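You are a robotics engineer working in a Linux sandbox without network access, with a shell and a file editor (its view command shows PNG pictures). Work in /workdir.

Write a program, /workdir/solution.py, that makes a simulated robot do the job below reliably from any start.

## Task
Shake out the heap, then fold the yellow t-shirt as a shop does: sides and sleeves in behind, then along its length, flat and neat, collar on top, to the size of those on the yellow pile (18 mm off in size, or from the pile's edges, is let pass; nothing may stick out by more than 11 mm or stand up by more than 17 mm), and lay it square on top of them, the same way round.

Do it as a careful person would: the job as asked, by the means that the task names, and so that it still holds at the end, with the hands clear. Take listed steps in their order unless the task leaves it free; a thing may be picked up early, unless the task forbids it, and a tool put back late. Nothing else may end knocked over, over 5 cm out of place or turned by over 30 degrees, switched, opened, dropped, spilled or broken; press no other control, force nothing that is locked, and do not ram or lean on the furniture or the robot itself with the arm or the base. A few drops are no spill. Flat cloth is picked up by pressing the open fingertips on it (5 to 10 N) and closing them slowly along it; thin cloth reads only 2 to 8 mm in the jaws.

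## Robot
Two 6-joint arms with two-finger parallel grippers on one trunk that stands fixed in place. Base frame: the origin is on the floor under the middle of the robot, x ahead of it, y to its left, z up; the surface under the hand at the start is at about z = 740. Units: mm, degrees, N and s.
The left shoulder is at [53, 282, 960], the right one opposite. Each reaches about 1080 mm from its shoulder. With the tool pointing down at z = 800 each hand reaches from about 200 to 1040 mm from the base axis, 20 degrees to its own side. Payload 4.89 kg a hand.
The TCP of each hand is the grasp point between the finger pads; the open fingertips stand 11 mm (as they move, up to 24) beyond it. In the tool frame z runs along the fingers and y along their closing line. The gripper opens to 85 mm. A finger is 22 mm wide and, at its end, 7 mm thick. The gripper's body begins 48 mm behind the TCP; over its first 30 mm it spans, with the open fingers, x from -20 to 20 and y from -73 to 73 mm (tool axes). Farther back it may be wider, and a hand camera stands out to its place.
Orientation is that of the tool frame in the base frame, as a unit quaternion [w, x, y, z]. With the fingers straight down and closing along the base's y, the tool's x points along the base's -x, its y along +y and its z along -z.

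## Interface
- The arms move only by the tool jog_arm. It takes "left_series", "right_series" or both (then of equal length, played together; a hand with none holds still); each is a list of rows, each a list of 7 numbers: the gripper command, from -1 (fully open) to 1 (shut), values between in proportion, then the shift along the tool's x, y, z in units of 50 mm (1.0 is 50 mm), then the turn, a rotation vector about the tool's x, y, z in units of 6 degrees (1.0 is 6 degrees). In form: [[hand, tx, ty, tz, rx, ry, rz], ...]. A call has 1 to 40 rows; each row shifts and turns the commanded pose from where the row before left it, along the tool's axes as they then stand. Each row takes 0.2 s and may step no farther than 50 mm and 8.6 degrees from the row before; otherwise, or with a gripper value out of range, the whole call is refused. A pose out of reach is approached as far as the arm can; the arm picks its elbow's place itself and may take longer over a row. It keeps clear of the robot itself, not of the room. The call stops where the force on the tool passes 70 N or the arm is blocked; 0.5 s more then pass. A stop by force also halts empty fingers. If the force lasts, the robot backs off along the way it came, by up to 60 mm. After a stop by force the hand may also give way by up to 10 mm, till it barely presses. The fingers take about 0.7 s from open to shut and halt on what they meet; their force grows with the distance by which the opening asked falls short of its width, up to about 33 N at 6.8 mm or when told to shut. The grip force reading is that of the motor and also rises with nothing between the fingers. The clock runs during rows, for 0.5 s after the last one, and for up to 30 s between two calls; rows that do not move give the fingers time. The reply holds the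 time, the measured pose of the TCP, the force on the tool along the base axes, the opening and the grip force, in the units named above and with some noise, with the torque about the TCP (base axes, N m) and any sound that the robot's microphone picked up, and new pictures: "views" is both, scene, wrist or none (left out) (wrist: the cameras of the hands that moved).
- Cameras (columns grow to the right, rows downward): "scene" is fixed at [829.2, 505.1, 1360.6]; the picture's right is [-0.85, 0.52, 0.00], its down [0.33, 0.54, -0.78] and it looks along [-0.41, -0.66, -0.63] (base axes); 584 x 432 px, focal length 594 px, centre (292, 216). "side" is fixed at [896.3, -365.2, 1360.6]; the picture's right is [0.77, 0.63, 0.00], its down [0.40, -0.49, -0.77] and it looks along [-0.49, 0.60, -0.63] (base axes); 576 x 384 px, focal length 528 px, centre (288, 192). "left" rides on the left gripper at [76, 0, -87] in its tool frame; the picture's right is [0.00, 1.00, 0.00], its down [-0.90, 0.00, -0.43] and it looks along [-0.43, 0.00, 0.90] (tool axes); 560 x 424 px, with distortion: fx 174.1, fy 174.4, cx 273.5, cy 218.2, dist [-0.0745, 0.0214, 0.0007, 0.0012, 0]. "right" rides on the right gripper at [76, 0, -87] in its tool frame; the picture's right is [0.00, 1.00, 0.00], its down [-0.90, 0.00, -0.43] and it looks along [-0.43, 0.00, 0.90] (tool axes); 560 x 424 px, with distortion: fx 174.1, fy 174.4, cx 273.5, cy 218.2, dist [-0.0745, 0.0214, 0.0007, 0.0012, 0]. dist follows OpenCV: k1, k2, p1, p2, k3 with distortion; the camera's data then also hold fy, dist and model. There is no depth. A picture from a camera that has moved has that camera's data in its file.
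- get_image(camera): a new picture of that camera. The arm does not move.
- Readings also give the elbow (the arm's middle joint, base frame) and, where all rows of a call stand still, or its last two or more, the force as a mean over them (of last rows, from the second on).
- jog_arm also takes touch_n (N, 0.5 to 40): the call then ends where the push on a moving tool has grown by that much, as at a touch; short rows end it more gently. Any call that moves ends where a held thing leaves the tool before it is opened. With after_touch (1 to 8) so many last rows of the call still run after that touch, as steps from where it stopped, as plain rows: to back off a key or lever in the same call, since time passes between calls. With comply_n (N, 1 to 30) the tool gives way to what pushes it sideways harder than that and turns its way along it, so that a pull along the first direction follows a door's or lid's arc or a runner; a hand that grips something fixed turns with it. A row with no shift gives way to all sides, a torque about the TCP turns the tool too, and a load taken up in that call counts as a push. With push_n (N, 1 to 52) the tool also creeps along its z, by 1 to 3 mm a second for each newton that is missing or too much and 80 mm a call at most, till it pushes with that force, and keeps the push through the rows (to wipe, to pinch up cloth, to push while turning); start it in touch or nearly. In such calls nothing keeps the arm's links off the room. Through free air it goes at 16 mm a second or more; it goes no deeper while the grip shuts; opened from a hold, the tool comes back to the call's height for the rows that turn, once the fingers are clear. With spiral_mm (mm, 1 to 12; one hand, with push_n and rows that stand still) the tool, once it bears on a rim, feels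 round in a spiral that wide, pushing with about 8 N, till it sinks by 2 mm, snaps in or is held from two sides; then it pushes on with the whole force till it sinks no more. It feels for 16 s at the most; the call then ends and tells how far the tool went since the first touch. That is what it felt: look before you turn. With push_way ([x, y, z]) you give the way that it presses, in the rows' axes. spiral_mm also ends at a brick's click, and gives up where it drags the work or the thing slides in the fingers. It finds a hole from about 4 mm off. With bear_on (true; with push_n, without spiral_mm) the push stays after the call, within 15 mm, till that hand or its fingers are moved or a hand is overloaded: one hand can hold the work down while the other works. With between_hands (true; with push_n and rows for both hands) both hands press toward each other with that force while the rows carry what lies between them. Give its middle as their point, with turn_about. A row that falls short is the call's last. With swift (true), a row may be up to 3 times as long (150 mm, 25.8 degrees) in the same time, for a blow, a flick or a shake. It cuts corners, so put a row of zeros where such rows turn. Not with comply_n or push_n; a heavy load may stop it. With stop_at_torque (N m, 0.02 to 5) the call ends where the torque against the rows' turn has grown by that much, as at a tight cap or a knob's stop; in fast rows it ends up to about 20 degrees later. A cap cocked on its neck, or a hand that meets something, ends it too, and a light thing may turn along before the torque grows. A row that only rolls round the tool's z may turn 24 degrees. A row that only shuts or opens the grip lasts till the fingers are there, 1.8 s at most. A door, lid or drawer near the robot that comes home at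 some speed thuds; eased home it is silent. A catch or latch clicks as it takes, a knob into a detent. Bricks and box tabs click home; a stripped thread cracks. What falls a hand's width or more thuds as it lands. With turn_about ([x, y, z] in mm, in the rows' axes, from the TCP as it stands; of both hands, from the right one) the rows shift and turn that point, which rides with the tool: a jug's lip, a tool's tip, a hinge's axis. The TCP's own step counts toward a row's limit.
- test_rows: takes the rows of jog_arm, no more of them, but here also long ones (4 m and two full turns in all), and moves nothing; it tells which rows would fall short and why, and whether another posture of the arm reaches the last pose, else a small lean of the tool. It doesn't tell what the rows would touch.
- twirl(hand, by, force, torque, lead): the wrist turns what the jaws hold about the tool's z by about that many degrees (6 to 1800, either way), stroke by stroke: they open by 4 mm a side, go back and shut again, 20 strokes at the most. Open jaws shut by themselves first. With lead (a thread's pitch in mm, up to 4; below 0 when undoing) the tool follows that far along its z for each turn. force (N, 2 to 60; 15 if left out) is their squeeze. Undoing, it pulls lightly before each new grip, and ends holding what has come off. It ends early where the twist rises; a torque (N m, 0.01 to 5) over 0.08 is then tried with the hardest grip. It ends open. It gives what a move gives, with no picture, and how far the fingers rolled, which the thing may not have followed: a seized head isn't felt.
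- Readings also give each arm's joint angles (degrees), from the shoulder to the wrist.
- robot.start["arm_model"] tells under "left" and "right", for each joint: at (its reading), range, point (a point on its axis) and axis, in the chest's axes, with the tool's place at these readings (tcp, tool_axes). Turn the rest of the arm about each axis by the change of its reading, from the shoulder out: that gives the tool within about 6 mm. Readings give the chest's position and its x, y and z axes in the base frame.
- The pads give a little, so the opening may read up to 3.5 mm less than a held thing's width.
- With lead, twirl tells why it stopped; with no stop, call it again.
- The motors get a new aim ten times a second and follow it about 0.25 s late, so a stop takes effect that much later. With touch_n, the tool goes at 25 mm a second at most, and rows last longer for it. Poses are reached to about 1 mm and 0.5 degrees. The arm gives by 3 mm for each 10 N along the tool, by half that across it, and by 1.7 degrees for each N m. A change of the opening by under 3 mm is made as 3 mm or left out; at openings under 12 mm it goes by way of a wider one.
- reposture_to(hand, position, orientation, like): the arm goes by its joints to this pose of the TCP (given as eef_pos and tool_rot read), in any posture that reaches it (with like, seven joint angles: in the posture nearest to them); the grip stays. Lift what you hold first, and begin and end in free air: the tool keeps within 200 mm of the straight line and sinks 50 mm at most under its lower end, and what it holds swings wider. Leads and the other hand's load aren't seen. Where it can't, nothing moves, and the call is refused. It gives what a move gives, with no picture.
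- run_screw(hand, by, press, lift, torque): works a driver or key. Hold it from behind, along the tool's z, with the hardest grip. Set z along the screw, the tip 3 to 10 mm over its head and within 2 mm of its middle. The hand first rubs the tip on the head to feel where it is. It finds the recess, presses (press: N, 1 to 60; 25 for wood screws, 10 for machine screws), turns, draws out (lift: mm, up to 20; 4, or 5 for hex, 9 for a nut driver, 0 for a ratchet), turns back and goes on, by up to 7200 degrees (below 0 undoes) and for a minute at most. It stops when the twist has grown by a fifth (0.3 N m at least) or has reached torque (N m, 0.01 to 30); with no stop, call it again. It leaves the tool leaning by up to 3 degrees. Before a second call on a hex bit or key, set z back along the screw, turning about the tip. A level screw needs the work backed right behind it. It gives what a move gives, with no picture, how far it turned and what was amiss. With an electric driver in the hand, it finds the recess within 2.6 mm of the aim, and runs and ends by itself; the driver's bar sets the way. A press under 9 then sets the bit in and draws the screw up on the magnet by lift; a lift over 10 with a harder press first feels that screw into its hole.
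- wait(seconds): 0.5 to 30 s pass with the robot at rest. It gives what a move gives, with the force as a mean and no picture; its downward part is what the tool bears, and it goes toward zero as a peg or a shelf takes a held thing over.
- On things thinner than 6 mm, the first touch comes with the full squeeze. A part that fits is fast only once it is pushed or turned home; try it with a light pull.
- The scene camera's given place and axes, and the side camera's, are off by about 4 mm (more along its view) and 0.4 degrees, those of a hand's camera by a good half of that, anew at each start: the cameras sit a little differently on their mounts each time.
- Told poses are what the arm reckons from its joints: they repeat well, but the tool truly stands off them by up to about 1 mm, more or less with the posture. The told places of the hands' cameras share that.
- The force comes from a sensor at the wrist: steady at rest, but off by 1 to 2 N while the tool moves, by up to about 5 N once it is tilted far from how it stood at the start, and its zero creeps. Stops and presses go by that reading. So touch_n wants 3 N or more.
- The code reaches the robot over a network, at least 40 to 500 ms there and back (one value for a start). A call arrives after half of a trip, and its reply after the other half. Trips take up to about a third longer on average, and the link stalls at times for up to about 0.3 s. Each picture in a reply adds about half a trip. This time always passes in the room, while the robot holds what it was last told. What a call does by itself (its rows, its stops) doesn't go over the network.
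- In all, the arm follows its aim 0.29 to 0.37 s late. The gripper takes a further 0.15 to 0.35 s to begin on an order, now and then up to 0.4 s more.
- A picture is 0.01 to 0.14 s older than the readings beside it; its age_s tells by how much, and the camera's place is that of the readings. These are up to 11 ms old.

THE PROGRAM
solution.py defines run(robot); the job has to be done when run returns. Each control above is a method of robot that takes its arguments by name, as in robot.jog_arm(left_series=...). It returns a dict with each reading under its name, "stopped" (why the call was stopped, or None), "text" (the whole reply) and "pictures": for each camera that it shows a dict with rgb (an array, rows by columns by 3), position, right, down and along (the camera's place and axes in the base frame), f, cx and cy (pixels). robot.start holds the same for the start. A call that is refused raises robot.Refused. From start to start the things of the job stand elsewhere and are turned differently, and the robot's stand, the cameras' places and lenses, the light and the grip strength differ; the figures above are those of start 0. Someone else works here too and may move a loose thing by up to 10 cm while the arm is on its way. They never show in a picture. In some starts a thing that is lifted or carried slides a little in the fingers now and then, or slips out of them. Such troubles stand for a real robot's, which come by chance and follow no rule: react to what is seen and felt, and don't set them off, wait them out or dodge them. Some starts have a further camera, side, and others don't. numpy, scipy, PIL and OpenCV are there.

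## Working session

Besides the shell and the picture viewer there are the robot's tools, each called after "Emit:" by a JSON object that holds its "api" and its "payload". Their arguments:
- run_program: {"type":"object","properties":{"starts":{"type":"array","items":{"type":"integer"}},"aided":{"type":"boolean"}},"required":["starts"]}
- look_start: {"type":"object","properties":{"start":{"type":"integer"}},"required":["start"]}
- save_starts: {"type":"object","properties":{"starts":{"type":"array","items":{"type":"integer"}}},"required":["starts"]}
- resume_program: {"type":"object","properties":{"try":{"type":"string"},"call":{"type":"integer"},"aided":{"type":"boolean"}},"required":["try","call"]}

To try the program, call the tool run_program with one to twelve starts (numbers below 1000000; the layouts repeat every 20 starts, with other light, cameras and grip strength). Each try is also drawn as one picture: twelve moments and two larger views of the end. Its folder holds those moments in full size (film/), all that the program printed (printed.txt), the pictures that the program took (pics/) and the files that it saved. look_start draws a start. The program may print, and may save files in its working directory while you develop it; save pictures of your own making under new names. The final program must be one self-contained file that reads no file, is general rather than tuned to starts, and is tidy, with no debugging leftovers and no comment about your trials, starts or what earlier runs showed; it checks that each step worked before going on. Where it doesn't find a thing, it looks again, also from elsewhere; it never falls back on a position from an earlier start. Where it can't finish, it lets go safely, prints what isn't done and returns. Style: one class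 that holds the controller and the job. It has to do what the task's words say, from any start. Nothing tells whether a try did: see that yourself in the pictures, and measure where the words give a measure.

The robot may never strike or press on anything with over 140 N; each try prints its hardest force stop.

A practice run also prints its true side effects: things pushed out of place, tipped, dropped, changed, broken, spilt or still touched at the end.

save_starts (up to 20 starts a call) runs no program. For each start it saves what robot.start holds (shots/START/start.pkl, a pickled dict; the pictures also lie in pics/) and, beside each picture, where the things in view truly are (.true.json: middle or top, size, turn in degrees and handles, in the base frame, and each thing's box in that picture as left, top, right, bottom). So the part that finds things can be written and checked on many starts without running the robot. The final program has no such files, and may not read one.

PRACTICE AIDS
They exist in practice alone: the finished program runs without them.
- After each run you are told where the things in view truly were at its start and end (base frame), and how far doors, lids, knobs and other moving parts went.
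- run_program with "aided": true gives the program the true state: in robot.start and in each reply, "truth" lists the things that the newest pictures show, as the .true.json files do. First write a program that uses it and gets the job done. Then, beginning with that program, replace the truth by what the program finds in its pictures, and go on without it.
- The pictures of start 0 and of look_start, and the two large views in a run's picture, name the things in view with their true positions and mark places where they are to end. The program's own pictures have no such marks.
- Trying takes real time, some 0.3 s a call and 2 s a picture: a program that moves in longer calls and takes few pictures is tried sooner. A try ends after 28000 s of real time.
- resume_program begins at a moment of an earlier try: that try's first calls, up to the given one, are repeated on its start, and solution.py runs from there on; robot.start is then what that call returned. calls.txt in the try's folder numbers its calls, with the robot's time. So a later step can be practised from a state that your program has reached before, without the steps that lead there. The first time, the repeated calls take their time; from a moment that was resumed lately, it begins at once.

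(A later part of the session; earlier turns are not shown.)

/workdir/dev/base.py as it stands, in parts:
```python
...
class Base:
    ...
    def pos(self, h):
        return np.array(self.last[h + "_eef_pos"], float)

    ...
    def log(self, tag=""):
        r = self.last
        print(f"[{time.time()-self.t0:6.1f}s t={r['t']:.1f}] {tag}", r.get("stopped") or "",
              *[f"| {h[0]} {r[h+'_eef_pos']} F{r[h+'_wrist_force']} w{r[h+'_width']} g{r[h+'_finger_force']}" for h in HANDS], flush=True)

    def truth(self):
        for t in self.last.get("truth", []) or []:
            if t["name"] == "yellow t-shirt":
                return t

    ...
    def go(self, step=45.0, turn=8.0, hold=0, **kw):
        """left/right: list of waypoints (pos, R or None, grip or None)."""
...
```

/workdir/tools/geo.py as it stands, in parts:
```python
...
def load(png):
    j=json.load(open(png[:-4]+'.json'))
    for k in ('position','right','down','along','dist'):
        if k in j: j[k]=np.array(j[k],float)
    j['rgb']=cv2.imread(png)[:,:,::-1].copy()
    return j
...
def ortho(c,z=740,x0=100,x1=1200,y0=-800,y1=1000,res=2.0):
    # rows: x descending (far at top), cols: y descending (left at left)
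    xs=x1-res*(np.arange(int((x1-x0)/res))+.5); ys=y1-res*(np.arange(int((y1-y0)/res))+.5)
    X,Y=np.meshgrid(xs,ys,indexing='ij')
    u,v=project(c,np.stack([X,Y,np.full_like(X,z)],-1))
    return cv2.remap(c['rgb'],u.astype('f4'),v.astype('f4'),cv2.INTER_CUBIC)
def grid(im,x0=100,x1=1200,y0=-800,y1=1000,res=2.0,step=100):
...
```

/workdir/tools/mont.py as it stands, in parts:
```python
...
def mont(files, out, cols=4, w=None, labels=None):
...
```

View /workdir/tmp/m.png

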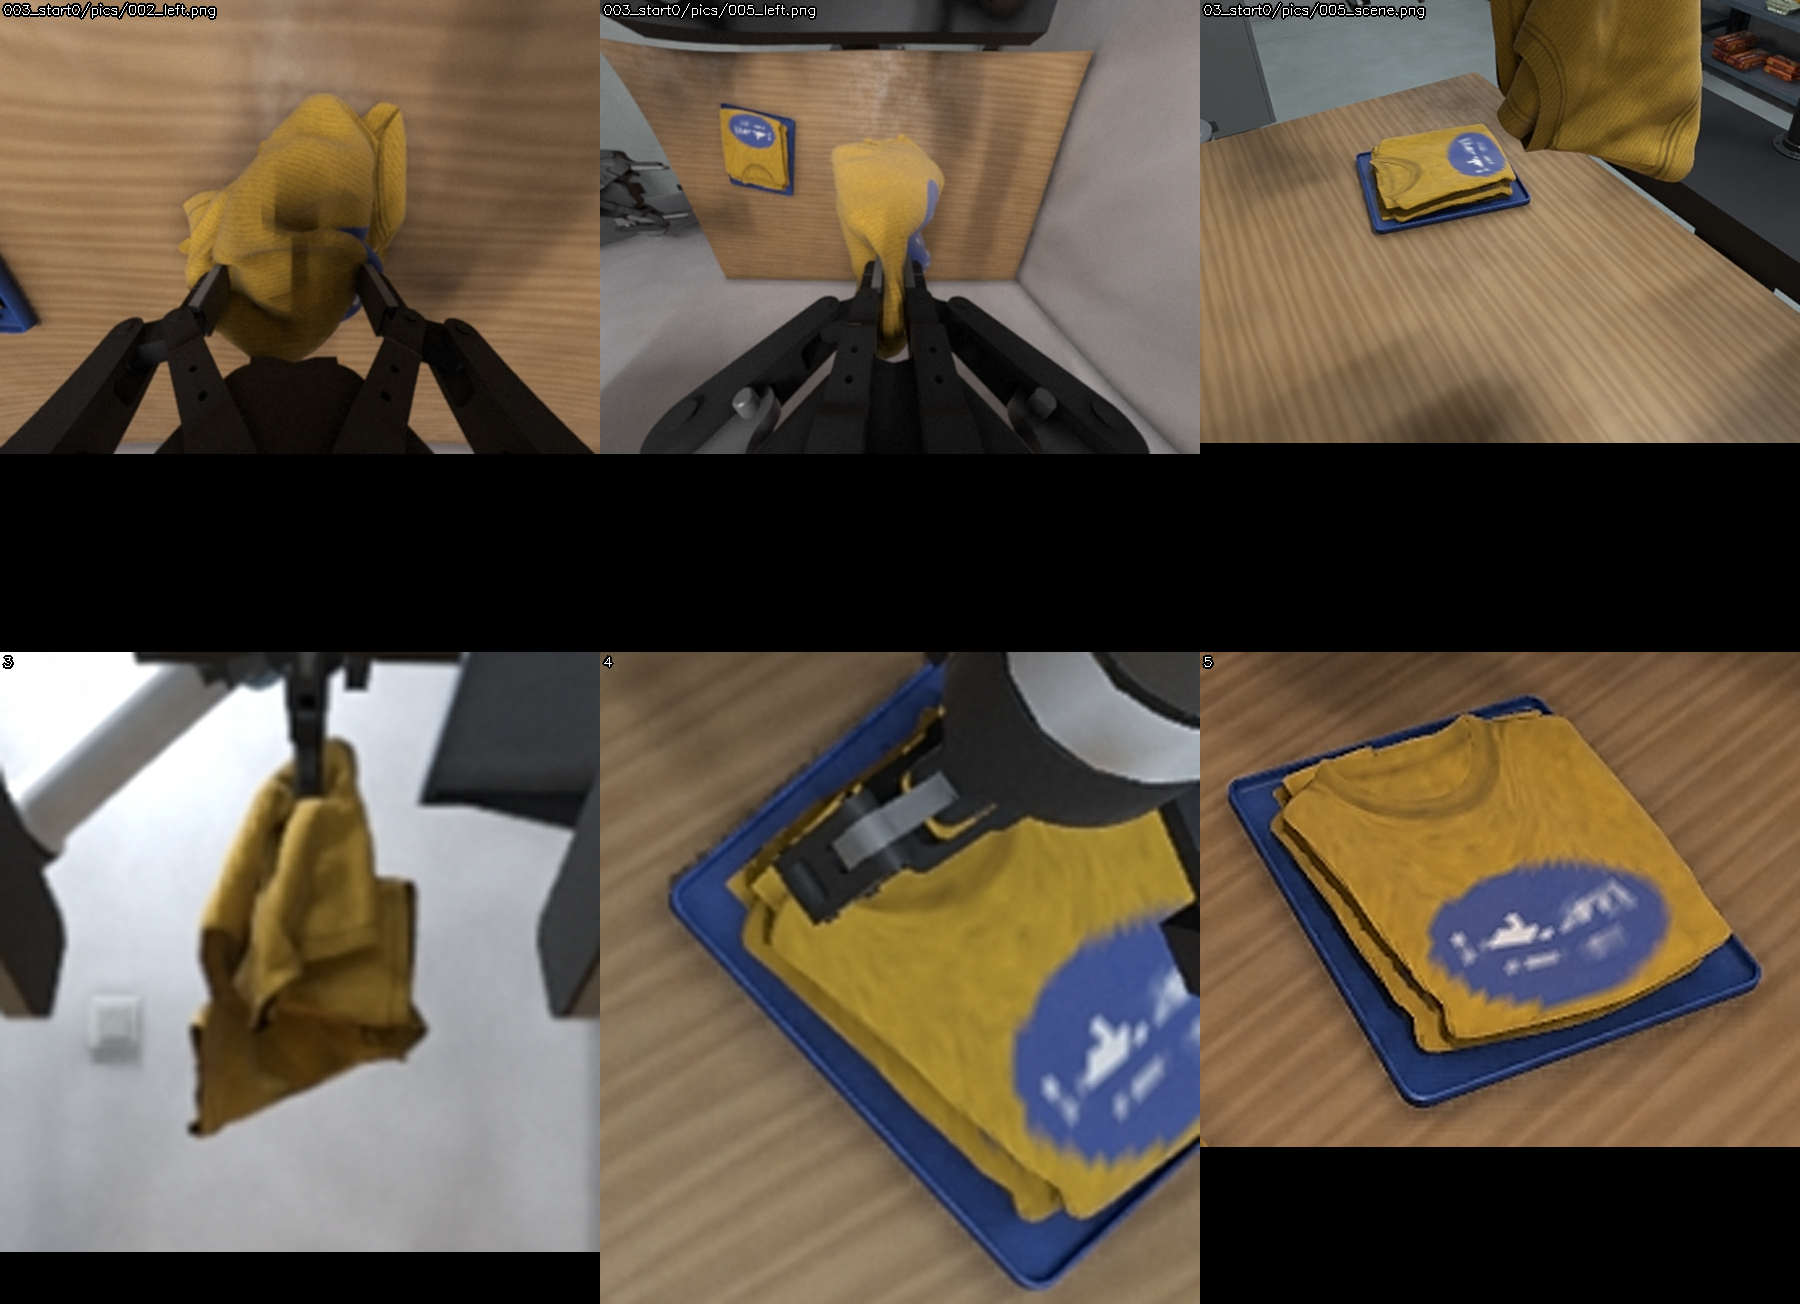

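```bash
cd /workdir; cat > tools/kin.py <<'E'
import numpy as np, pickle
from scipy.spatial.transform import Rotation as Rot
S=pickle.load(open('/workdir/shots/0/start.pkl','rb'))
M=S['arm_model']; CH=np.array([0,0,960.])
IDX=[0,1,3,4,5,6]
def rot(axis,deg): return Rot.from_euler(axis,deg,degrees=True).as_matrix()
DOWN=np.diag([-1.,1,-1])
def tool(yaw=0,pitch=0,roll=0): return rot('z',yaw)@rot('y',-pitch)@rot('z',roll)@DOWN
def q0(h): return np.array(M[h]['at'])[IDX]
def fk(h,q):
    m=M[h]; R=np.eye(3); t=np.zeros(3); pts=[];axs=[]
    for k,i in enumerate(IDX):
        a=np.array(m['axis'][i]); p=np.array(m['point'][i])
        pts.append(R@p+t+CH); axs.append(R@a)
        r=Rot.from_rotvec(a/np.linalg.norm(a)*np.radians(q[k]-m['at'][i])).as_matrix()
        t=R@(p-r@p)+t; R=R@r
    return R@np.array(m['tcp'])+t+CH, R@np.array(m['tool_axes']).T, np.array(pts), np.array(axs)
def ik(h,p,Rt,q):
    q=q.copy(); rng=np.array(M[h]['range'])[IDX]
    for it in range(60):
        P,R,pts,axs=fk(h,q)
        e=np.r_[p-P,200*Rot.from_matrix(Rt@R.T).as_rotvec()]
        if np.linalg.norm(e)<0.2: break
        J=np.vstack([np.cross(axs,P-pts).T,200*axs.T])
        dq=np.degrees(np.linalg.solve(J.T@J+100*np.eye(6),J.T@e))
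        dq*=min(1,15/np.abs(dq).max())
        q=np.clip(q+dq,rng[:,0],rng[:,1])
    return q,np.linalg.norm(e)
def follow(h,ways,q=None,verbose=True):
    q=q0(h) if q is None else q
    for p,Rt in ways:
        P,R,_,_=fk(h,q); w=Rot.from_matrix(R.T@Rt).as_rotvec(); p=np.array(p,float)
        n=int(max(np.linalg.norm(p-P)/50,np.degrees(np.linalg.norm(w))/8))+1; worst=0; mx=0
        for k in range(1,n+1):
            q2,e=ik(h,P+(p-P)*k/n,R@Rot.from_rotvec(w*k/n).as_matrix(),q); mx=max(mx,np.abs(q2-q).max()); q=q2; worst=max(worst,e)
        if verbose: print(h,p,'q',q.round(0),'err %.0f worst %.0f maxstep %.0f'%(e,worst,mx),'pts',fk(h,q)[2][2:].round(0).tolist())
    return q,e
E
python3 -c "
import sys; sys.path.insert(0,'tools')
from kin import *
print(fk('right',np.array([-28.7,1.5,107.9,63.7,37.5,-142.3]))[:2])
for roll in (0,90,180,-90):
  print('roll',roll)
  follow('right',[((550,-150,1000),tool(0,0,0)),((550,-100,950),tool(70,45,np.sign(roll)*min(abs(roll),90)*-1)),((550,0,900),tool(70,80,-roll)),((550,0,1500),tool(70,80,-roll)),((550,200,1500),tool(70,80,-roll)),((750,200,1500),tool(70,80,-roll))])
"

```

```text
(array([ 519.41072784, -299.88411149, 1080.20596089]), array([[ 1.50404562e-03, -9.99998682e-01, -1.12401231e-03],
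       [-4.25155810e-01, -1.65712744e-03,  9.05119208e-01],
       [-9.05119481e-01, -8.82984289e-04, -4.25157108e-01]]))
roll 0
right [ 550. -150. 1000.] q [ 15.  10. 100. 110.  90.  15.] err 0 worst 0 maxstep 6 pts [[131.0, -394.0, 1378.0], [486.0, -299.0, 1242.0], [453.0, -176.0, 1242.0], [550.0, -150.0, 1142.0]]
right [ 550. -100.  950.] q [  3.  12. 127. 160.  50. -59.] err 0 worst 0 maxstep 8 pts [[145.0, -408.0, 1376.0], [406.0, -393.0, 1084.0], [399.0, -266.0, 1084.0], [516.0, -194.0, 1050.0]]
right [550.   0. 900.] q [  8.  50. 119. 239.  30. -18.] err 0 worst 0 maxstep 18 pts [[381.0, -365.0, 1233.0], [453.0, -355.0, 848.0], [434.0, -229.0, 848.0], [502.0, -131.0, 925.0]]
right [ 550.    0. 1500.] q [  8.   2.  79. 150.  30. -18.] err 0 worst 0 maxstep 8 pts [[70.0, -411.0, 1385.0], [453.0, -355.0, 1448.0], [434.0, -229.0, 1448.0], [502.0, -131.0, 1525.0]]
right [ 550.  200. 1500.] q [ 30.  20.  57. 154.  51.  -8.] err 0 worst 0 maxstep 6 pts [[184.0, -339.0, 1358.0], [514.0, -145.0, 1445.0], [449.0, -35.0, 1445.0], [502.0, 69.0, 1525.0]]
right [ 750.  200. 1500.] q [ 22.  64.   2. 121.  44. -10.] err 129 worst 129 maxstep 22 pts [[410.0, -268.0, 1148.0], [740.0, -131.0, 1308.0], [692.0, -14.0, 1308.0], [769.0, 96.0, 1352.0]]
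roll 90
right [ 550. -150. 1000.] q [ 15.  10. 100. 110.  90.  15.] err 0 worst 0 maxstep 6 pts [[131.0, -394.0, 1378.0], [486.0, -299.0, 1242.0], [453.0, -176.0, 1242.0], [550.0, -150.0, 1142.0]]
right [ 550. -100.  950.] q [  3.  12. 127. 160.  50.  31.] err 0 worst 0 maxstep 10 pts [[145.0, -408.0, 1376.0], [406.0, -393.0, 1084.0], [399.0, -266.0, 1084.0], [516.0, -194.0, 1050.0]]
right [550.   0. 900.] q [  8.  50. 119. 239.  30.  72.] err 0 worst 0 maxstep 18 pts [[381.0, -365.0, 1233.0], [453.0, -355.0, 848.0], [434.0, -229.0, 848.0], [502.0, -131.0, 925.0]]
right [ 550.    0. 1500.] q [  8.   2.  79. 150.  30.  72.] err 0 worst 0 maxstep 8 pts [[70.0, -411.0, 1385.0], [453.0, -355.0, 1448.0], [434.0, -229.0, 1448.0], [502.0, -131.0, 1525.0]]
right [ 550.  200. 1500.] q [ 30.  20.  57. 154.  51.  82.] err 0 worst 0 maxstep 6 pts [[184.0, -339.0, 1358.0], [514.0, -145.0, 1444.0], [449.0, -35.0, 1445.0], [502.0, 69.0, 1525.0]]
right [ 750.  200. 1500.] q [ 22.  64.   2. 121.  44.  80.] err 129 worst 129 maxstep 22 pts [[410.0, -268.0, 1148.0], [740.0, -131.0, 1308.0], [691.0, -14.0, 1308.0], [769.0, 96.0, 1352.0]]
roll 180
right [ 550. -150. 1000.] q [ 15.  10. 100. 110.  90.  15.] err 0 worst 0 maxstep 6 pts [[131.0, -394.0, 1378.0], [486.0, -299.0, 1242.0], [453.0, -176.0, 1242.0], [550.0, -150.0, 1142.0]]
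right [ 550. -100.  950.] q [  3.  12. 127. 160.  50.  31.] err 0 worst 0 maxstep 10 pts [[145.0, -408.0, 1376.0], [406.0, -393.0, 1084.0], [399.0, -266.0, 1084.0], [516.0, -194.0, 1050.0]]
right [550.   0. 900.] q [  8.  50. 119. 239.  30. 162.] err 0 worst 0 maxstep 15 pts [[381.0, -365.0, 1233.0], [453.0, -355.0, 848.0], [434.0, -229.0, 848.0], [502.0, -131.0, 925.0]]
right [ 550.    0. 1500.] q [  8.   2.  79. 150.  30. 162.] err 0 worst 0 maxstep 7 pts [[70.0, -411.0, 1385.0], [453.0, -355.0, 1448.0], [434.0, -229.0, 1448.0], [502.0, -131.0, 1525.0]]
right [ 550.  200. 1500.] q [ 30.  20.  57. 154.  51. 172.] err 0 worst 0 maxstep 6 pts [[184.0, -339.0, 1358.0], [514.0, -145.0, 1445.0], [449.0, -35.0, 1445.0], [502.0, 69.0, 1525.0]]
right [ 750.  200. 1500.] q [ 22.  64.   2. 121.  44. 170.] err 129 worst 129 maxstep 22 pts [[410.0, -268.0, 1148.0], [740.0, -131.0, 1308.0], [691.0, -14.0, 1308.0], [769.0, 96.0, 1352.0]]
roll -90
right [ 550. -150. 1000.] q [ 15.  10. 100. 110.  90.  15.] err 0 worst 0 maxstep 6 pts [[131.0, -394.0, 1378.0], [486.0, -299.0, 1242.0], [453.0, -176.0, 1242.0], [550.0, -150.0, 1142.0]]
right [ 550. -100.  950.] q [   3.   12.  127.  160.   50. -149.] err 0 worst 0 maxstep 10 pts [[145.0, -408.0, 1376.0], [406.0, -393.0, 1084.0], [399.0, -266.0, 1084.0], [516.0, -194.0, 1050.0]]
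right [550.   0. 900.] q [   8.   50.  119.  239.   30. -108.] err 0 worst 0 maxstep 18 pts [[381.0, -365.0, 1233.0], [453.0, -355.0, 848.0], [434.0, -229.0, 848.0], [502.0, -131.0, 925.0]]
right [ 550.    0. 1500.] q [   8.    2.   79.  150.   30. -108.] err 0 worst 0 maxstep 8 pts [[70.0, -411.0, 1385.0], [453.0, -355.0, 1448.0], [434.0, -229.0, 1448.0], [502.0, -131.0, 1525.0]]
right [ 550.  200. 1500.] q [ 30.  20.  57. 154.  51. -98.] err 0 worst 0 maxstep 6 pts [[184.0, -339.0, 1358.0], [514.0, -145.0, 1445.0], [449.0, -35.0, 1445.0], [502.0, 69.0, 1525.0]]
right [ 750.  200. 1500.] q [  22.   64.    2.  121.   44. -100.] err 129 worst 129 maxstep 22 pts [[410.0, -268.0, 1148.0], [740.0, -131.0, 1308.0], [692.0, -14.0, 1308.0], [769.0, 96.0, 1352.0]]
```

```bash
cd /workdir; cat > dev/e2.py <<'E'

SGN = {"left": 1, "right": -1}
OTHER = {"left": "right", "right": "left"}


def side(h, pitch=75, roll=0, yaw=70):
    return tool(-SGN[h] * yaw, pitch, roll)


def take_lowest(b, h):
    o = OTHER[h]
    b.snap(h)
    oc = np.array(b.truth_of["own_corners"])
    k = int(np.argmin(oc[:, 2])); p = oc[k] + [0, 0, 12]
    print("lowest", k, oc.tolist(), b.truth_of["neck"])
    R = side(h)
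    b.go(**{h: (p - 150 * R[:, 2], R, -1)}, views="wrist"); b.log("near")
    p = np.array(b.truth()["own_corners"])[k] + [0, 0, 12]
    b.go(**{h: (p + 8 * R[:, 2], R, -1)}, step=40, views="wrist"); b.log("at")
    b.go(**{h: (None, None, 1)}); b.log("shut")


def run(robot):
    b = Base(robot)
    def snap(c):
        r = robot.get_image(camera=c)
        b.truth_of = [t for t in r["truth"] if t["name"] == "yellow t-shirt"][0]
    b.snap = snap
    c = np.array(b.truth()["centre"])
    b.go(left=([c[0], c[1], 960], tool()), right=([500, -330, 1050], side("right")))
    b.go(left=([c[0], c[1], 825],), step=45); b.log("down")
    b.go(left=(None, None, 1.0)); b.log("shut")
    b.go(left=[([c[0], c[1], 1000],), ([560, 100, 1320], side("left", 40))]); b.log("up")
    take_lowest(b, "right")
    b.go(left=(None, None, -1.0)); b.log("open")
    b.go(left=[([520, 330, 1320],), ([480, 420, 1000], side("left"))], right=[([560, 0, 1150],), ([560, 60, 1520], side("right", 60))], hold=2); b.log("swap")
    take_lowest(b, "left")
    d = np.linalg.norm(b.pos("left") - b.pos("right")); print("span", d)
    c0 = (b.pos("left") + b.pos("right")) / 2
    c1 = np.array([600, 130, 1200]); L, Rr = [], []
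    for a in np.linspace(0, 1, 5)[1:]:
        u = np.array([0, np.sin(a * np.pi / 2), -np.cos(a * np.pi / 2)]); c = c0 + (c1 - c0) * a
        L.append((c + u * (d - 15) / 2, side("left", 75 - 30 * a))); Rr.append((c - u * (d - 15) / 2, side("right", 60 - 15 * a)))
    b.go(left=L, right=Rr, hold=2, views="both"); b.log("level"); print(b.truth())
    yl, yr = b.pos("left")[1], b.pos("right")[1]
    b.go(left=[([780, yl, 1060],), ([450, yl, 830],)], right=[([780, yr, 1060],), ([450, yr, 830],)], views="both"); b.log("laid")
    b.go(left=(None, None, -1.0), right=(None, None, -1.0))
    b.go(left=[([450, yl + 30, 900],), ([620, 300, 1150], tool())], right=[([450, yr - 30, 900],), ([620, -50, 1150], tool())], views="both"); b.log("look"); print(b.truth())
E
cat dev/base.py dev/e2.py > solution.py
```

```text
(no output)
```

Emit:
{"api": "run_program", "payload": {"starts": [4,10,16], "aided": true}}

```text
start 4: the program ran to its end; ended at 49 s after 18 calls; force stops 0; side effects: none; picture: runs/004_start4/film.png
truly, at the start (base frame, mm): yellow t-shirt middle [577.0, 60.0, 775.0], its own corners (two of the hem, then the upper outer ends) [[496.0, 65.0, 742.0], [572.0, 83.0, 741.0], [594.0, -38.0, 741.0], [516.0, 133.0, 744.0]], the middle of its top edge [668.0, 7.0, 741.0], 17% lying open; folded yellow t-shirt middle [564.0, -412.0, 775.0], turned -83.0 degrees; folded yellow t-shirt middle [576.0, -403.0, 754.0], turned -86.0 degrees; t-shirt tray middle [569.0, -409.0, 746.0], turned -85.0 degrees
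truly, at the end (base frame, mm): yellow t-shirt middle [481.0, 148.0, 754.0], its own corners (two of the hem, then the upper outer ends) [[653.0, 154.0, 742.0], [425.0, 369.0, 747.0], [393.0, 352.0, 744.0], [460.0, -124.0, 741.0]], the middle of its top edge [467.0, 136.0, 742.0], 38% lying open
.0, -24.0, 1121.0], [559.0, 142.0, 1010.0]] [604.0, -23.0, 1120.0]
[  80.4s t=15.1] near  | l [560.6, 100.3, 1319.9] F[0.5, -0.5, -3.0] w8.7 g20.1 | r [508.6, 6.0, 1061.8] F[0.8, 2.4, 1.9] w85.1 g0.1
[  92.3s t=16.7] at  | l [560.6, 100.4, 1319.8] F[0.7, 0.1, -2.9] w8.7 g20.2 | r [565.3, 148.3, 1020.2] F[1.0, 3.2, 2.5] w85.1 g0.1
[ 110.4s t=19.2] shut  | l [560.7, 100.1, 1319.8] F[0.8, -0.3, -3.0] w8.7 g19.9 | r [565.4, 148.3, 1020.0] F[1.2, 2.6, 2.3] w2.3 g21.1
[ 132.6s t=21.0] open  | l [560.7, 100.1, 1319.7] F[1.0, -0.3, -2.4] w84.9 g0.2 | r [565.5, 148.2, 1019.9] F[0.6, 2.8, 2.3] w2.3 g20.7
[ 157.9s t=25.1] swap stopped in row 14 (left hand): the arm was blocked (forearm on something outside); the commanded pose is now the measured one | l [494.5, 374.2, 1130.0] F[0.5, 0.2, -3.5] w84.9 g0.1 | r [558.3, 37.9, 1379.8] F[0.8, 2.9, 1.8] w2.3 g20.7
lowest 1 [[627.0, -15.0, 1055.0], [601.0, -2.0, 884.0], [598.0, 66.0, 897.0], [564.0, 67.0, 1375.0]] [525.0, 38.0, 1136.0]
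[ 170.6s t=27.4] near  | l [551.0, 133.1, 935.2] F[0.6, 0.0, -2.9] w84.9 g0.1 | r [558.4, 37.6, 1379.8] F[1.0, 2.7, 1.2] w2.3 g21.5
[ 181.3s t=29.1] at  | l [606.6, -9.2, 895.4] F[1.0, -0.2, -3.6] w84.9 g0.0 | r [558.3, 37.5, 1379.7] F[0.7, 2.5, 1.0] w2.3 g20.9
[ 215.1s t=35.0] shut  | l [606.8, -9.4, 895.3] F[0.6, 0.1, -3.6] w3.7 g3.8 | r [558.3, 37.8, 1379.6] F[0.4, 3.0, 1.0] w2.3 g20.9
span 489.00570548818746
[ 246.7s t=38.8] level  | l [600.1, 367.1, 1199.9] F[0.5, -0.6, -3.4] w3.7 g3.5 | r [600.5, -107.2, 1200.3] F[0.6, 1.8, 1.8] w2.3 g20.8
{'name': 'yellow t-shirt', 'centre': [609.0, 151.0, 1131.0], 'corners': [[599.0, -110.0, 1215.0], [599.0, -110.0, 1215.0], [679.0, 330.0, 1156.0], [575.0, 355.0, 1209.0]], 'top_z': 1219.0, 'own_corners': [[627.0, 149.0, 953.0], [604.0, 354.0, 1190.0], [585.0, 347.0, 1213.0], [608.0, -78.0, 1182.0]], 'lies_open': 0.24, 'neck': [567.0, 137.0, 1094.0]}
[ 274.3s t=42.8] laid  | l [449.2, 367.4, 830.3] F[0.3, -0.2, -3.0] w3.7 g2.9 | r [450.2, -106.6, 829.6] F[0.8, 1.3, 2.0] w2.3 g20.6
[ 291.3s t=48.5] look  | l [621.0, 299.2, 1149.4] F[-0.6, 0.7, -0.3] w85.1 g0.1 | r [619.9, -49.7, 1149.2] F[0.0, -0.4, -0.1] w84.9 g0.0
{'name': 'yellow t-shirt', 'centre': [481.0, 148.0, 754.0], 'corners': [[398.0, 361.0, 747.0], [463.0, -135.0, 749.0], [509.0, -128.0, 742.0], [535.0, 333.0, 751.0]], 'top_z': 792.0, 'own_corners': [[653.0, 154.0, 742.0], [425.0, 369.0, 747.0], [393.0, 352.0, 744.0], [460.0, -124.0, 741.0]], 'lies_open': 0.38, 'neck': [467.0, 136.0, 742.0]}

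start 10: the program ran to its end; ended at 52 s after 18 calls; force stops 0; side effects: none; picture: runs/004_start10/film.png
truly, at the start (base frame, mm): yellow t-shirt middle [609.0, 40.0, 775.0], its own corners (two of the hem, then the upper outer ends) [[690.0, 35.0, 742.0], [614.0, 17.0, 741.0], [592.0, 138.0, 741.0], [670.0, -33.0, 744.0]], the middle of its top edge [518.0, 93.0, 741.0], 17% lying open; folded yellow t-shirt middle [588.0, -332.0, 775.0], turned -70.0 degrees; folded yellow t-shirt middle [597.0, -321.0, 754.0], turned -72.0 degrees; t-shirt tray middle [592.0, -328.0, 746.0], turned -71.0 degrees
truly, at the end (base frame, mm): yellow t-shirt middle [525.0, 129.0, 748.0], its own corners (two of the hem, then the upper outer ends) [[610.0, 184.0, 756.0], [396.0, 414.0, 750.0], [739.0, 241.0, 753.0], [459.0, -113.0, 778.0]], the middle of its top edge [649.0, -12.0, 742.0], 64% lying open
1193.0], [565.0, 102.0, 1089.0], [634.0, 8.0, 1055.0]] [535.0, 117.0, 1097.0]
[  79.7s t=14.7] near  | l [560.1, 99.8, 1320.6] F[0.3, 1.5, -1.5] w8.1 g24.8 | r [583.7, -127.8, 1105.5] F[-3.1, -3.1, -0.6] w85.1 g0.0
[  94.2s t=16.9] at  | l [560.1, 99.9, 1320.5] F[0.3, 1.8, -1.1] w8.1 g25.1 | r [634.3, 12.1, 1064.3] F[-2.9, -3.3, -0.8] w85.1 g0.1
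[ 136.9s t=23.0] shut  | l [560.1, 99.8, 1320.4] F[0.2, 1.6, -1.1] w8.1 g24.4 | r [634.2, 12.2, 1064.2] F[-2.7, -3.4, -0.4] w3.3 g13.0
[ 154.9s t=25.2] open  | l [559.9, 99.8, 1320.6] F[-0.6, 1.2, -0.4] w84.7 g0.0 | r [634.2, 12.2, 1064.1] F[-3.0, -3.5, -0.4] w3.3 g13.0
[ 173.9s t=28.7] swap stopped in row 14 (left hand): the arm was blocked; the commanded pose is now the measured one | l [493.8, 389.5, 1103.8] F[0.1, 1.8, -1.0] w84.7 g0.0 | r [561.5, 40.3, 1401.5] F[-2.2, -2.4, -1.5] w3.3 g13.1
lowest 1 [[631.0, 93.0, 1071.0], [537.0, 76.0, 886.0], [564.0, 18.0, 919.0], [567.0, 60.0, 1391.0]] [631.0, 75.0, 1164.0]
[ 189.8s t=31.4] near  | l [487.0, 212.3, 936.6] F[-0.1, 1.8, -0.9] w84.7 g0.1 | r [561.0, 40.1, 1399.0] F[-2.4, -2.7, -1.6] w3.3 g12.3
[ 202.0s t=33.5] at  | l [528.6, 70.9, 895.6] F[-0.2, 1.7, -0.5] w84.7 g0.0 | r [561.0, 39.9, 1399.1] F[-1.9, -2.5, -1.2] w3.3 g13.0
[ 214.0s t=35.8] shut  | l [528.6, 71.0, 895.4] F[-0.3, 1.7, -0.4] w1.9 g30.6 | r [560.8, 40.2, 1399.1] F[-2.5, -2.3, -1.2] w3.3 g13.0
span 505.6670544933691
[ 240.7s t=39.5] level  | l [600.3, 375.1, 1199.7] F[0.1, 0.8, -1.4] w1.9 g30.6 | r [599.8, -116.4, 1200.0] F[-1.5, -1.5, -0.9] w3.3 g13.3
{'name': 'yellow t-shirt', 'centre': [597.0, 127.0, 1075.0], 'corners': [[596.0, 388.0, 1220.0], [601.0, -115.0, 1190.0], [623.0, -104.0, 1177.0], [596.0, 388.0, 1208.0]], 'top_z': 1224.0, 'own_corners': [[619.0, 186.0, 992.0], [599.0, 381.0, 1187.0], [594.0, 244.0, 858.0], [605.0, -100.0, 1185.0]], 'lies_open': 0.18, 'neck': [606.0, -5.0, 958.0]}
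[ 267.6s t=44.0] laid  | l [449.0, 375.5, 830.5] F[0.3, 1.3, -0.6] w1.9 g30.5 | r [450.6, -115.8, 829.9] F[-1.1, -1.2, -0.8] w3.3 g12.6
[ 289.9s t=51.0] look  | l [619.6, 298.3, 1149.7] F[0.3, 0.7, 0.2] w84.7 g0.0 | r [620.5, -49.0, 1148.5] F[-0.3, -0.1, -0.1] w85.1 g0.2
{'name': 'yellow t-shirt', 'centre': [525.0, 129.0, 748.0], 'corners': [[391.0, 410.0, 742.0], [445.0, -118.0, 781.0], [694.0, 14.0, 744.0], [736.0, 253.0, 743.0]], 'top_z': 789.0, 'own_corners': [[610.0, 184.0, 756.0], [396.0, 414.0, 750.0], [739.0, 241.0, 753.0], [459.0, -113.0, 778.0]], 'lies_open': 0.64, 'neck': [649.0, -12.0, 742.0]}

start 16: the program ran to its end; ended at 49 s after 18 calls; force stops 0; side effects: none; picture: runs/004_start16/film.png
truly, at the start (base frame, mm): yellow t-shirt middle [627.0, 60.0, 775.0], its own corners (two of the hem, then the upper outer ends) [[546.0, 65.0, 742.0], [622.0, 83.0, 741.0], [644.0, -38.0, 741.0], [566.0, 133.0, 744.0]], the middle of its top edge [718.0, 7.0, 741.0], 17% lying open; folded yellow t-shirt middle [598.0, -388.0, 775.0], turned -102.0 degrees; folded yellow t-shirt middle [608.0, -391.0, 754.0], turned -105.0 degrees; t-shirt tray middle [604.0, -387.0, 746.0], turned -103.0 degrees
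truly, at the end (base frame, mm): yellow t-shirt middle [450.0, 167.0, 755.0], its own corners (two of the hem, then the upper outer ends) [[629.0, 171.0, 753.0], [447.0, 395.0, 742.0], [406.0, 395.0, 752.0], [466.0, -83.0, 741.0]], the middle of its top edge [462.0, 154.0, 742.0], 38% lying open
.0, 90.0, 1175.0], [571.0, -15.0, 1119.0], [559.0, 145.0, 1009.0]] [592.0, -17.0, 1121.0]
[  74.2s t=13.9] near  | l [557.8, 100.8, 1319.0] F[0.4, -2.0, -1.2] w8.7 g22.8 | r [509.0, 8.9, 1059.9] F[1.0, -2.1, -2.7] w85.1 g0.0
[  84.8s t=15.5] at  | l [558.0, 100.7, 1319.6] F[0.1, -1.6, -0.7] w8.7 g22.4 | r [559.1, 149.3, 1019.1] F[1.7, -2.2, -1.7] w85.1 g0.0
[ 129.5s t=21.2] shut  | l [558.1, 100.7, 1319.4] F[0.1, -2.1, -0.7] w8.7 g22.4 | r [559.1, 149.4, 1019.0] F[1.4, -2.4, -1.8] w2.9 g3.9
[ 150.8s t=23.1] open  | l [558.0, 100.7, 1319.4] F[0.4, -1.7, 0.0] w85.1 g0.1 | r [559.1, 149.4, 1018.9] F[1.2, -1.9, -1.6] w3.2 g4.2
[ 169.3s t=26.5] swap stopped in row 14 (left hand): the arm was blocked; the commanded pose is now the measured one | l [493.9, 388.7, 1108.0] F[0.3, -2.5, -0.4] w85.1 g0.0 | r [559.8, 39.6, 1397.7] F[0.2, -1.7, -2.6] w3.2 g4.9
lowest 1 [[508.0, 51.0, 1068.0], [623.0, 10.0, 895.0], [630.0, 57.0, 916.0], [565.0, 72.0, 1385.0]] [519.0, 69.0, 1156.0]
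[ 184.5s t=28.8] near  | l [573.9, 146.7, 944.7] F[0.1, -2.5, -0.7] w85.1 g0.1 | r [560.4, 39.9, 1395.4] F[1.4, -2.2, -2.9] w3.2 g4.5
[ 194.1s t=30.3] at  | l [621.4, 3.0, 903.5] F[0.5, -2.3, -0.3] w85.1 g0.0 | r [559.9, 40.0, 1395.6] F[1.7, -2.1, -2.5] w3.2 g4.3
[ 227.1s t=36.1] shut  | l [621.4, 3.3, 903.2] F[0.5, -2.5, -0.3] w3.2 g5.3 | r [559.8, 40.3, 1395.7] F[1.6, -2.1, -2.5] w3.2 g4.5
span 497.71458688690245
[ 257.4s t=39.8] level  | l [599.5, 372.3, 1198.0] F[0.5, -2.1, -0.1] w3.2 g6.1 | r [599.5, -111.9, 1200.3] F[0.7, -1.4, -1.2] w2.9 g4.7
{'name': 'yellow t-shirt', 'centre': [601.0, 161.0, 1150.0], 'corners': [[599.0, 392.0, 1220.0], [597.0, -117.0, 1217.0], [604.0, -115.0, 1220.0], [599.0, 392.0, 1220.0]], 'top_z': 1232.0, 'own_corners': [[624.0, 156.0, 969.0], [600.0, 373.0, 1185.0], [596.0, 388.0, 1232.0], [610.0, -86.0, 1175.0]], 'lies_open': 0.18, 'neck': [584.0, 142.0, 1096.0]}
[ 285.8s t=43.7] laid  | l [449.7, 370.7, 830.1] F[0.6, -2.6, -0.1] w3.2 g5.9 | r [449.0, -111.3, 830.6] F[1.1, -0.3, -2.1] w2.9 g4.2
[ 313.1s t=49.0] look  | l [620.8, 299.3, 1149.7] F[-0.4, -0.2, 0.1] w85.1 g0.0 | r [621.2, -49.7, 1148.3] F[0.7, 0.3, -0.8] w85.1 g0.0
{'name': 'yellow t-shirt', 'centre': [450.0, 167.0, 755.0], 'corners': [[406.0, 395.0, 752.0], [429.0, -84.0, 748.0], [481.0, -86.0, 763.0], [443.0, 401.0, 750.0]], 'top_z': 789.0, 'own_corners': [[629.0, 171.0, 753.0], [447.0, 395.0, 742.0], [406.0, 395.0, 752.0], [466.0, -83.0, 741.0]], 'lies_open': 0.38, 'neck': [462.0, 154.0, 742.0]}
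```

```bash
cd /workdir; ls runs
```

```text
002_start19
003_start0
004_start10
004_start16
004_start4
```

```bash
cd /workdir; ls runs/004_start10/pics | grep png | tr '\n' ' '; cut -c1-100 runs/004_start10/calls.txt | tr '\n' ';'; python3 -c "
import sys,glob; sys.path.insert(0,'tools')
from geo import *; from mont import mont
ims=[];l=[]
for s in [4,10,16]:
    fs=sorted(glob.glob(f'runs/004_start{s}/pics/*_right.png'))
    for f in fs[1:3]:
        ims.append(cv2.imread(f)[::-1,::-1].copy()); l.append(f[-22:])
    ims.append(grid(ortho(load(fs[-1]),x0=300,x1=850,y0=-220,y1=500,res=1.2),x0=300,x1=850,y0=-220,y1=500,res=1.2)[:,:,::-1].copy()); l.append(f'{s}')
mont(ims,'tmp/m.png',3,600,l)
"
```

```text
000_left.png 000_right.png 000_scene.png 000_side.png 007_right.png 008_right.png 009_right.png 015_left.png 016_left.png 017_left.png 020_left.png 020_right.png 020_scene.png 021_left.png 021_right.png 021_scene.png 023_left.png 023_right.png 023_scene.png 1 3.6 s jog_arm;2 5.1 s jog_arm;3 8.3 s jog_arm;4 12.1 s jog_arm;5 12.4 s get_image;6 14.7 s jog_arm;7 16.9 s jog_arm;8 23.0 s jog_arm;9 25.2 s jog_arm;10 28.7 s jog_arm;11 29.0 s get_image;12 31.4 s jog_arm;13 33.5 s jog_arm;14 35.8 s jog_arm;15 39.5 s jog_arm;16 44.0 s jog_arm;17 47.5 s jog_arm;18 51.0 s jog_arm;
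```

View /workdir/tmp/m.png

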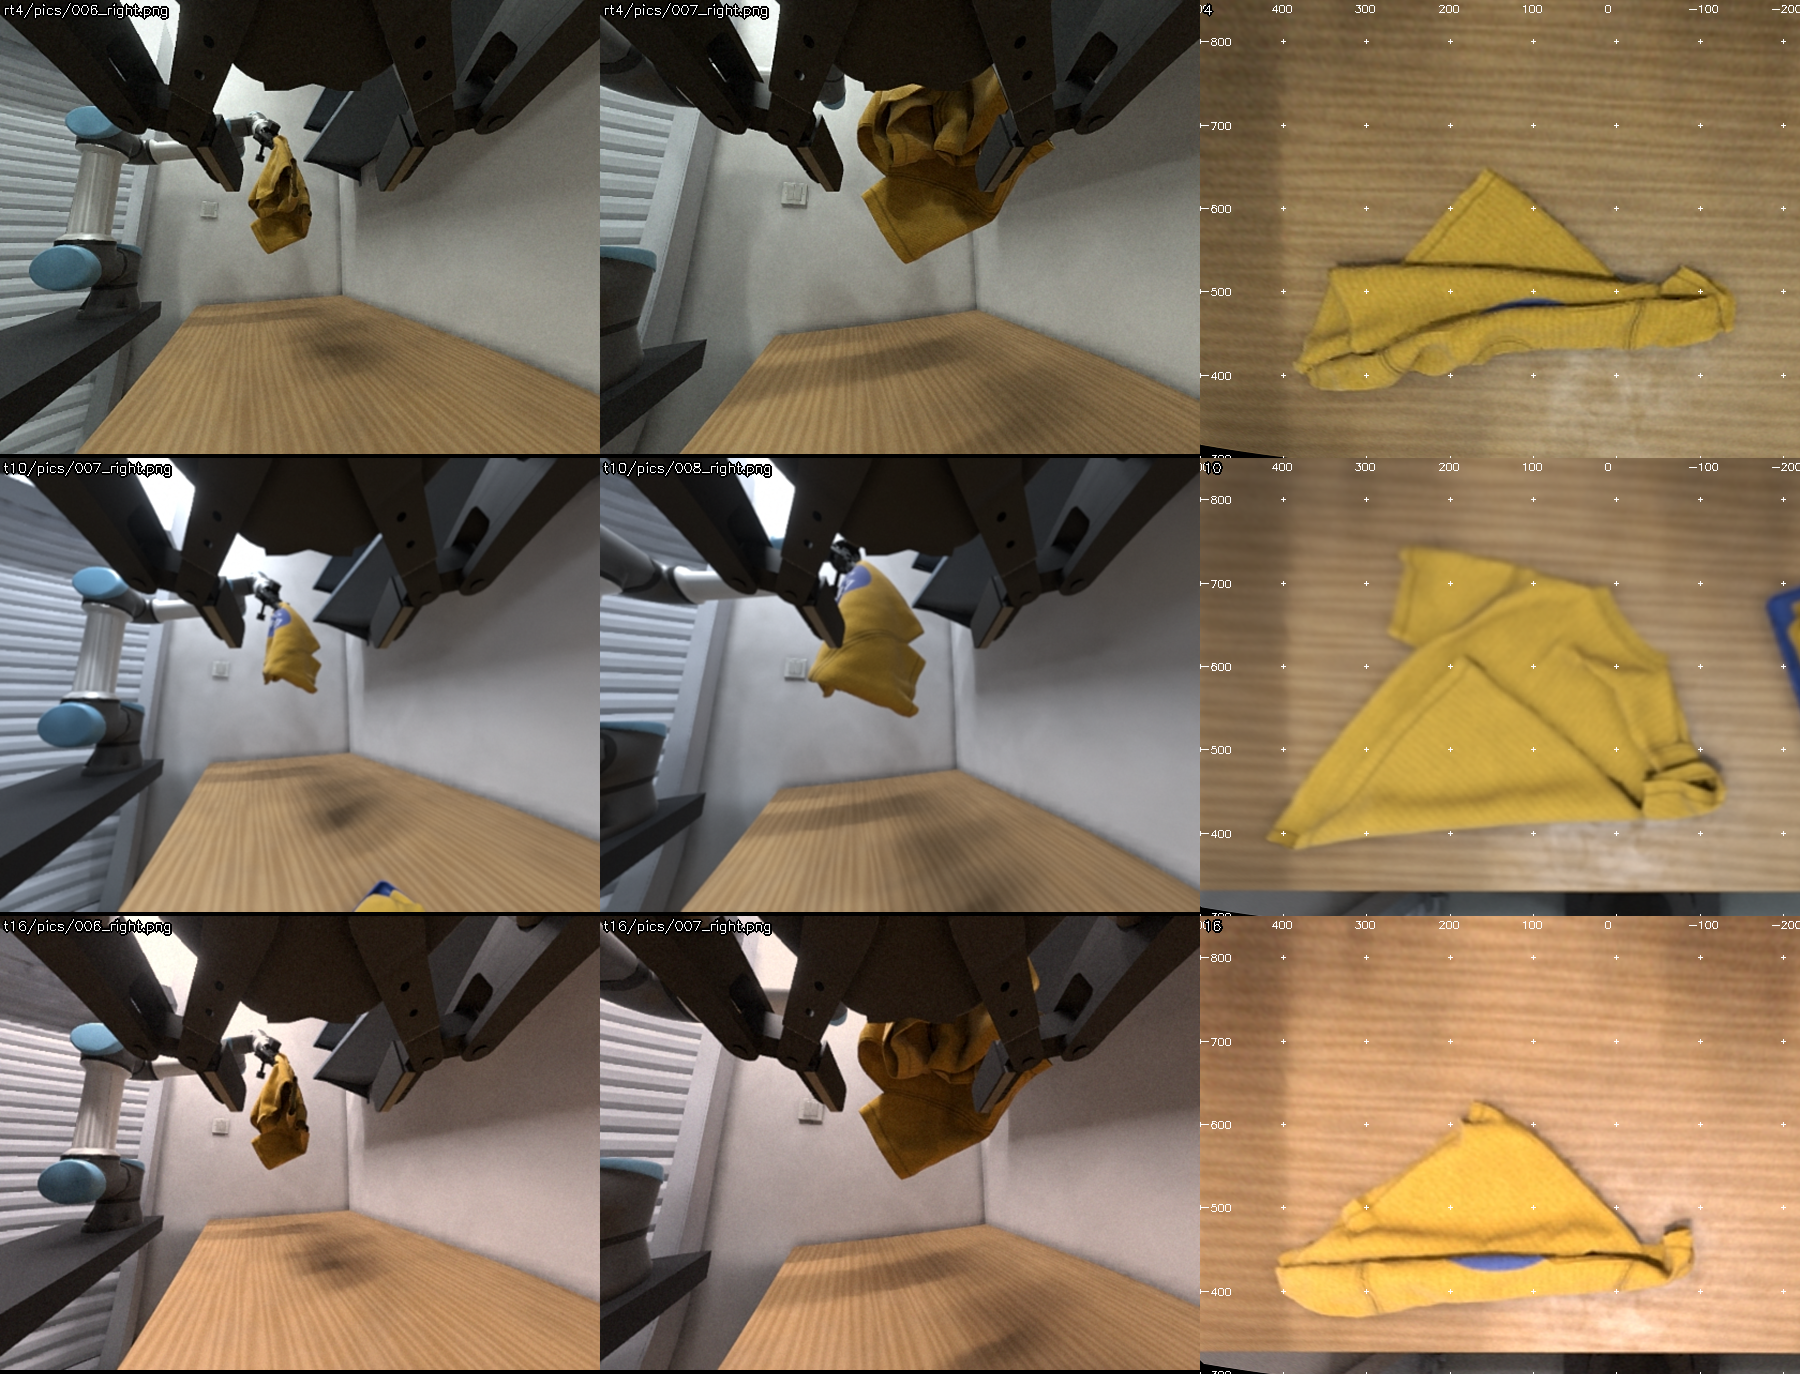

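View /workdir/runs/004_start10/film.png

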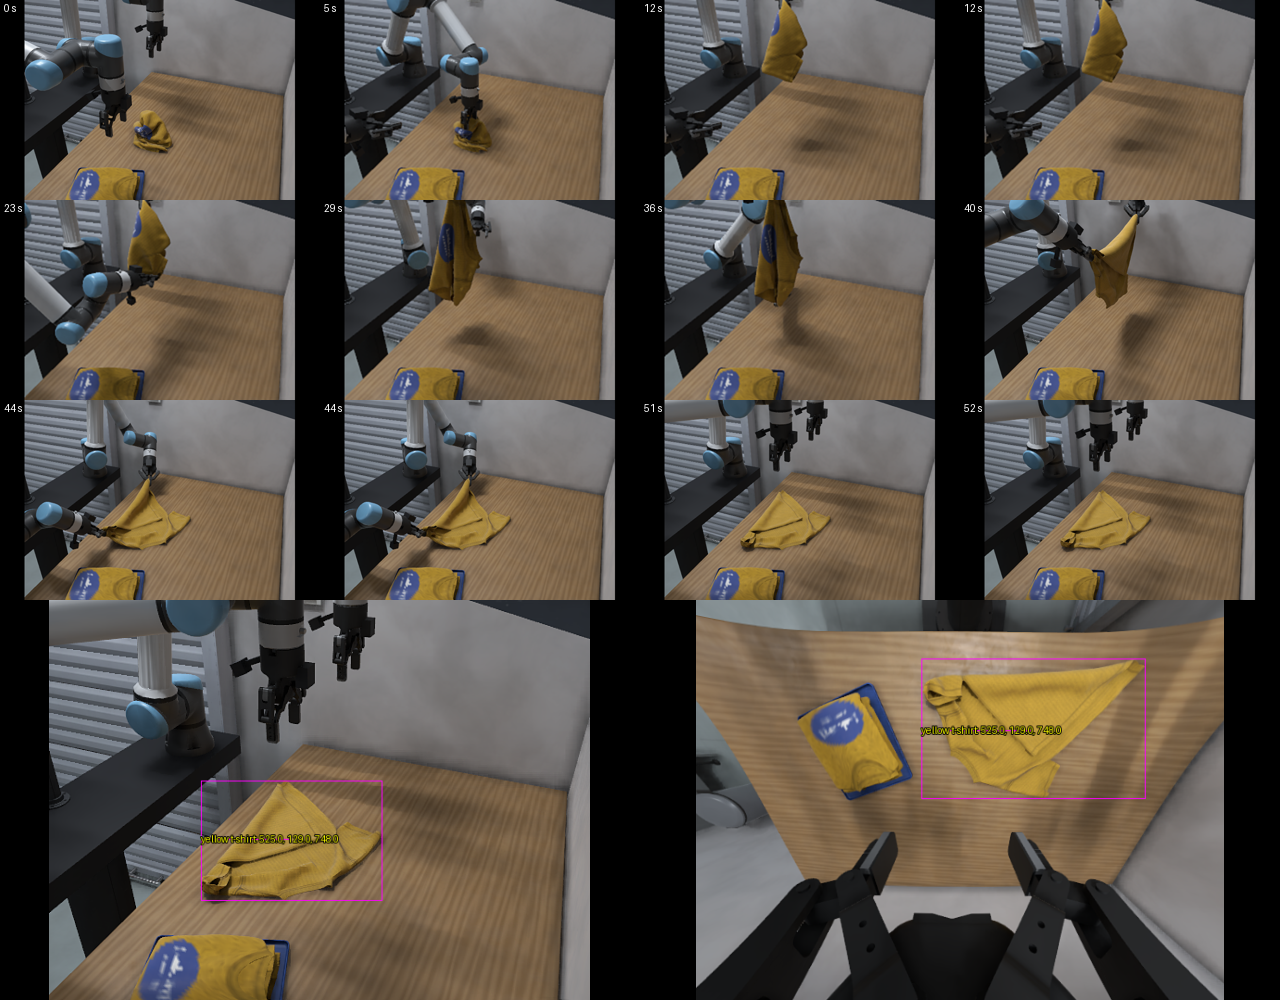

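```bash
cd /workdir; python3 -c "
import sys,glob; sys.path.insert(0,'tools')
from geo import *; from mont import mont
fs=['runs/004_start16/pics/006_right.png','runs/004_start16/pics/008_right.png']+sorted(glob.glob('runs/004_start16/pics/*_left.png'))[1:4]+[sorted(glob.glob('runs/004_start16/pics/*_right.png'))[4]]
print(fs)
for f in fs: print(f,load(f)['position'],load(f)['along'])
ims=[np.clip(255*(cv2.imread(f)/255.)**.6,0,255).astype('u1') for f in fs]
mont(ims,'tmp/m.png',3,560)
"; grep -n "swap" -A0 runs/004_start16/printed.txt; python3 -c "
import sys; sys.path.insert(0,'/workdir/tools')
from kin import *
follow('left',[((560,100,1320),tool(-70,40)),((520,330,1320),tool(-70,40)),((494,389,1108),tool(-70,63))])
"
```

```text
['runs/004_start16/pics/006_right.png', 'runs/004_start16/pics/008_right.png', 'runs/004_start16/pics/015_left.png', 'runs/004_start16/pics/016_left.png', 'runs/004_start16/pics/017_left.png', 'runs/004_start16/pics/020_right.png']
runs/004_start16/pics/006_right.png [ 464.3 -428.1  998.9] [0.3362 0.9242 0.1809]
9:[ 169.3s t=26.5] swap stopped in row 14 (left hand): the arm was blocked; the commanded pose is now the measured one | l [493.9, 388.7, 1108.0] F[0.3, -2.5, -0.4] w85.1 g0.0 | r [559.8, 39.6, 1397.7] F[0.2, -1.7, -2.6] w3.2 g4.9
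left [ 560.  100. 1320.] q [  5.  -2.  79.  97.  54. -59.] err 0 worst 0 maxstep 7 pts [[43.0, 414.0, 1385.0], [424.0, 381.0, 1472.0], [413.0, 254.0, 1472.0], [529.0, 186.0, 1429.0]]
left [ 520.  330. 1320.] q [-27. -11.  80.  64.  50. -99.] err 0 worst 0 maxstep 9 pts [[-7.0, 378.0, 1378.0], [321.0, 544.0, 1515.0], [378.0, 431.0, 1515.0], [489.0, 416.0, 1429.0]]
left [ 494.  389. 1108.] q [ -45.  -11.  115.   64.   36. -136.] err 0 worst 0 maxstep 9 pts [[8.0, 357.0, 1377.0], [276.0, 627.0, 1282.0], [366.0, 537.0, 1282.0], [451.0, 508.0, 1172.0]]Traceback (most recent call last):
  File "<string>", line 6, in <module>
    for f in fs: print(f,load(f)['position'],load(f)['along'])
                         ~~~~^^^
  File "/workdir/tools/geo.py", line 3, in load
    j=json.load(open(png[:-4]+'.json'))
                ~~~~^^^^^^^^^^^^^^^^^^
FileNotFoundError: [Errno 2] No such file or directory: 'runs/004_start16/pics/008_right.json'
```

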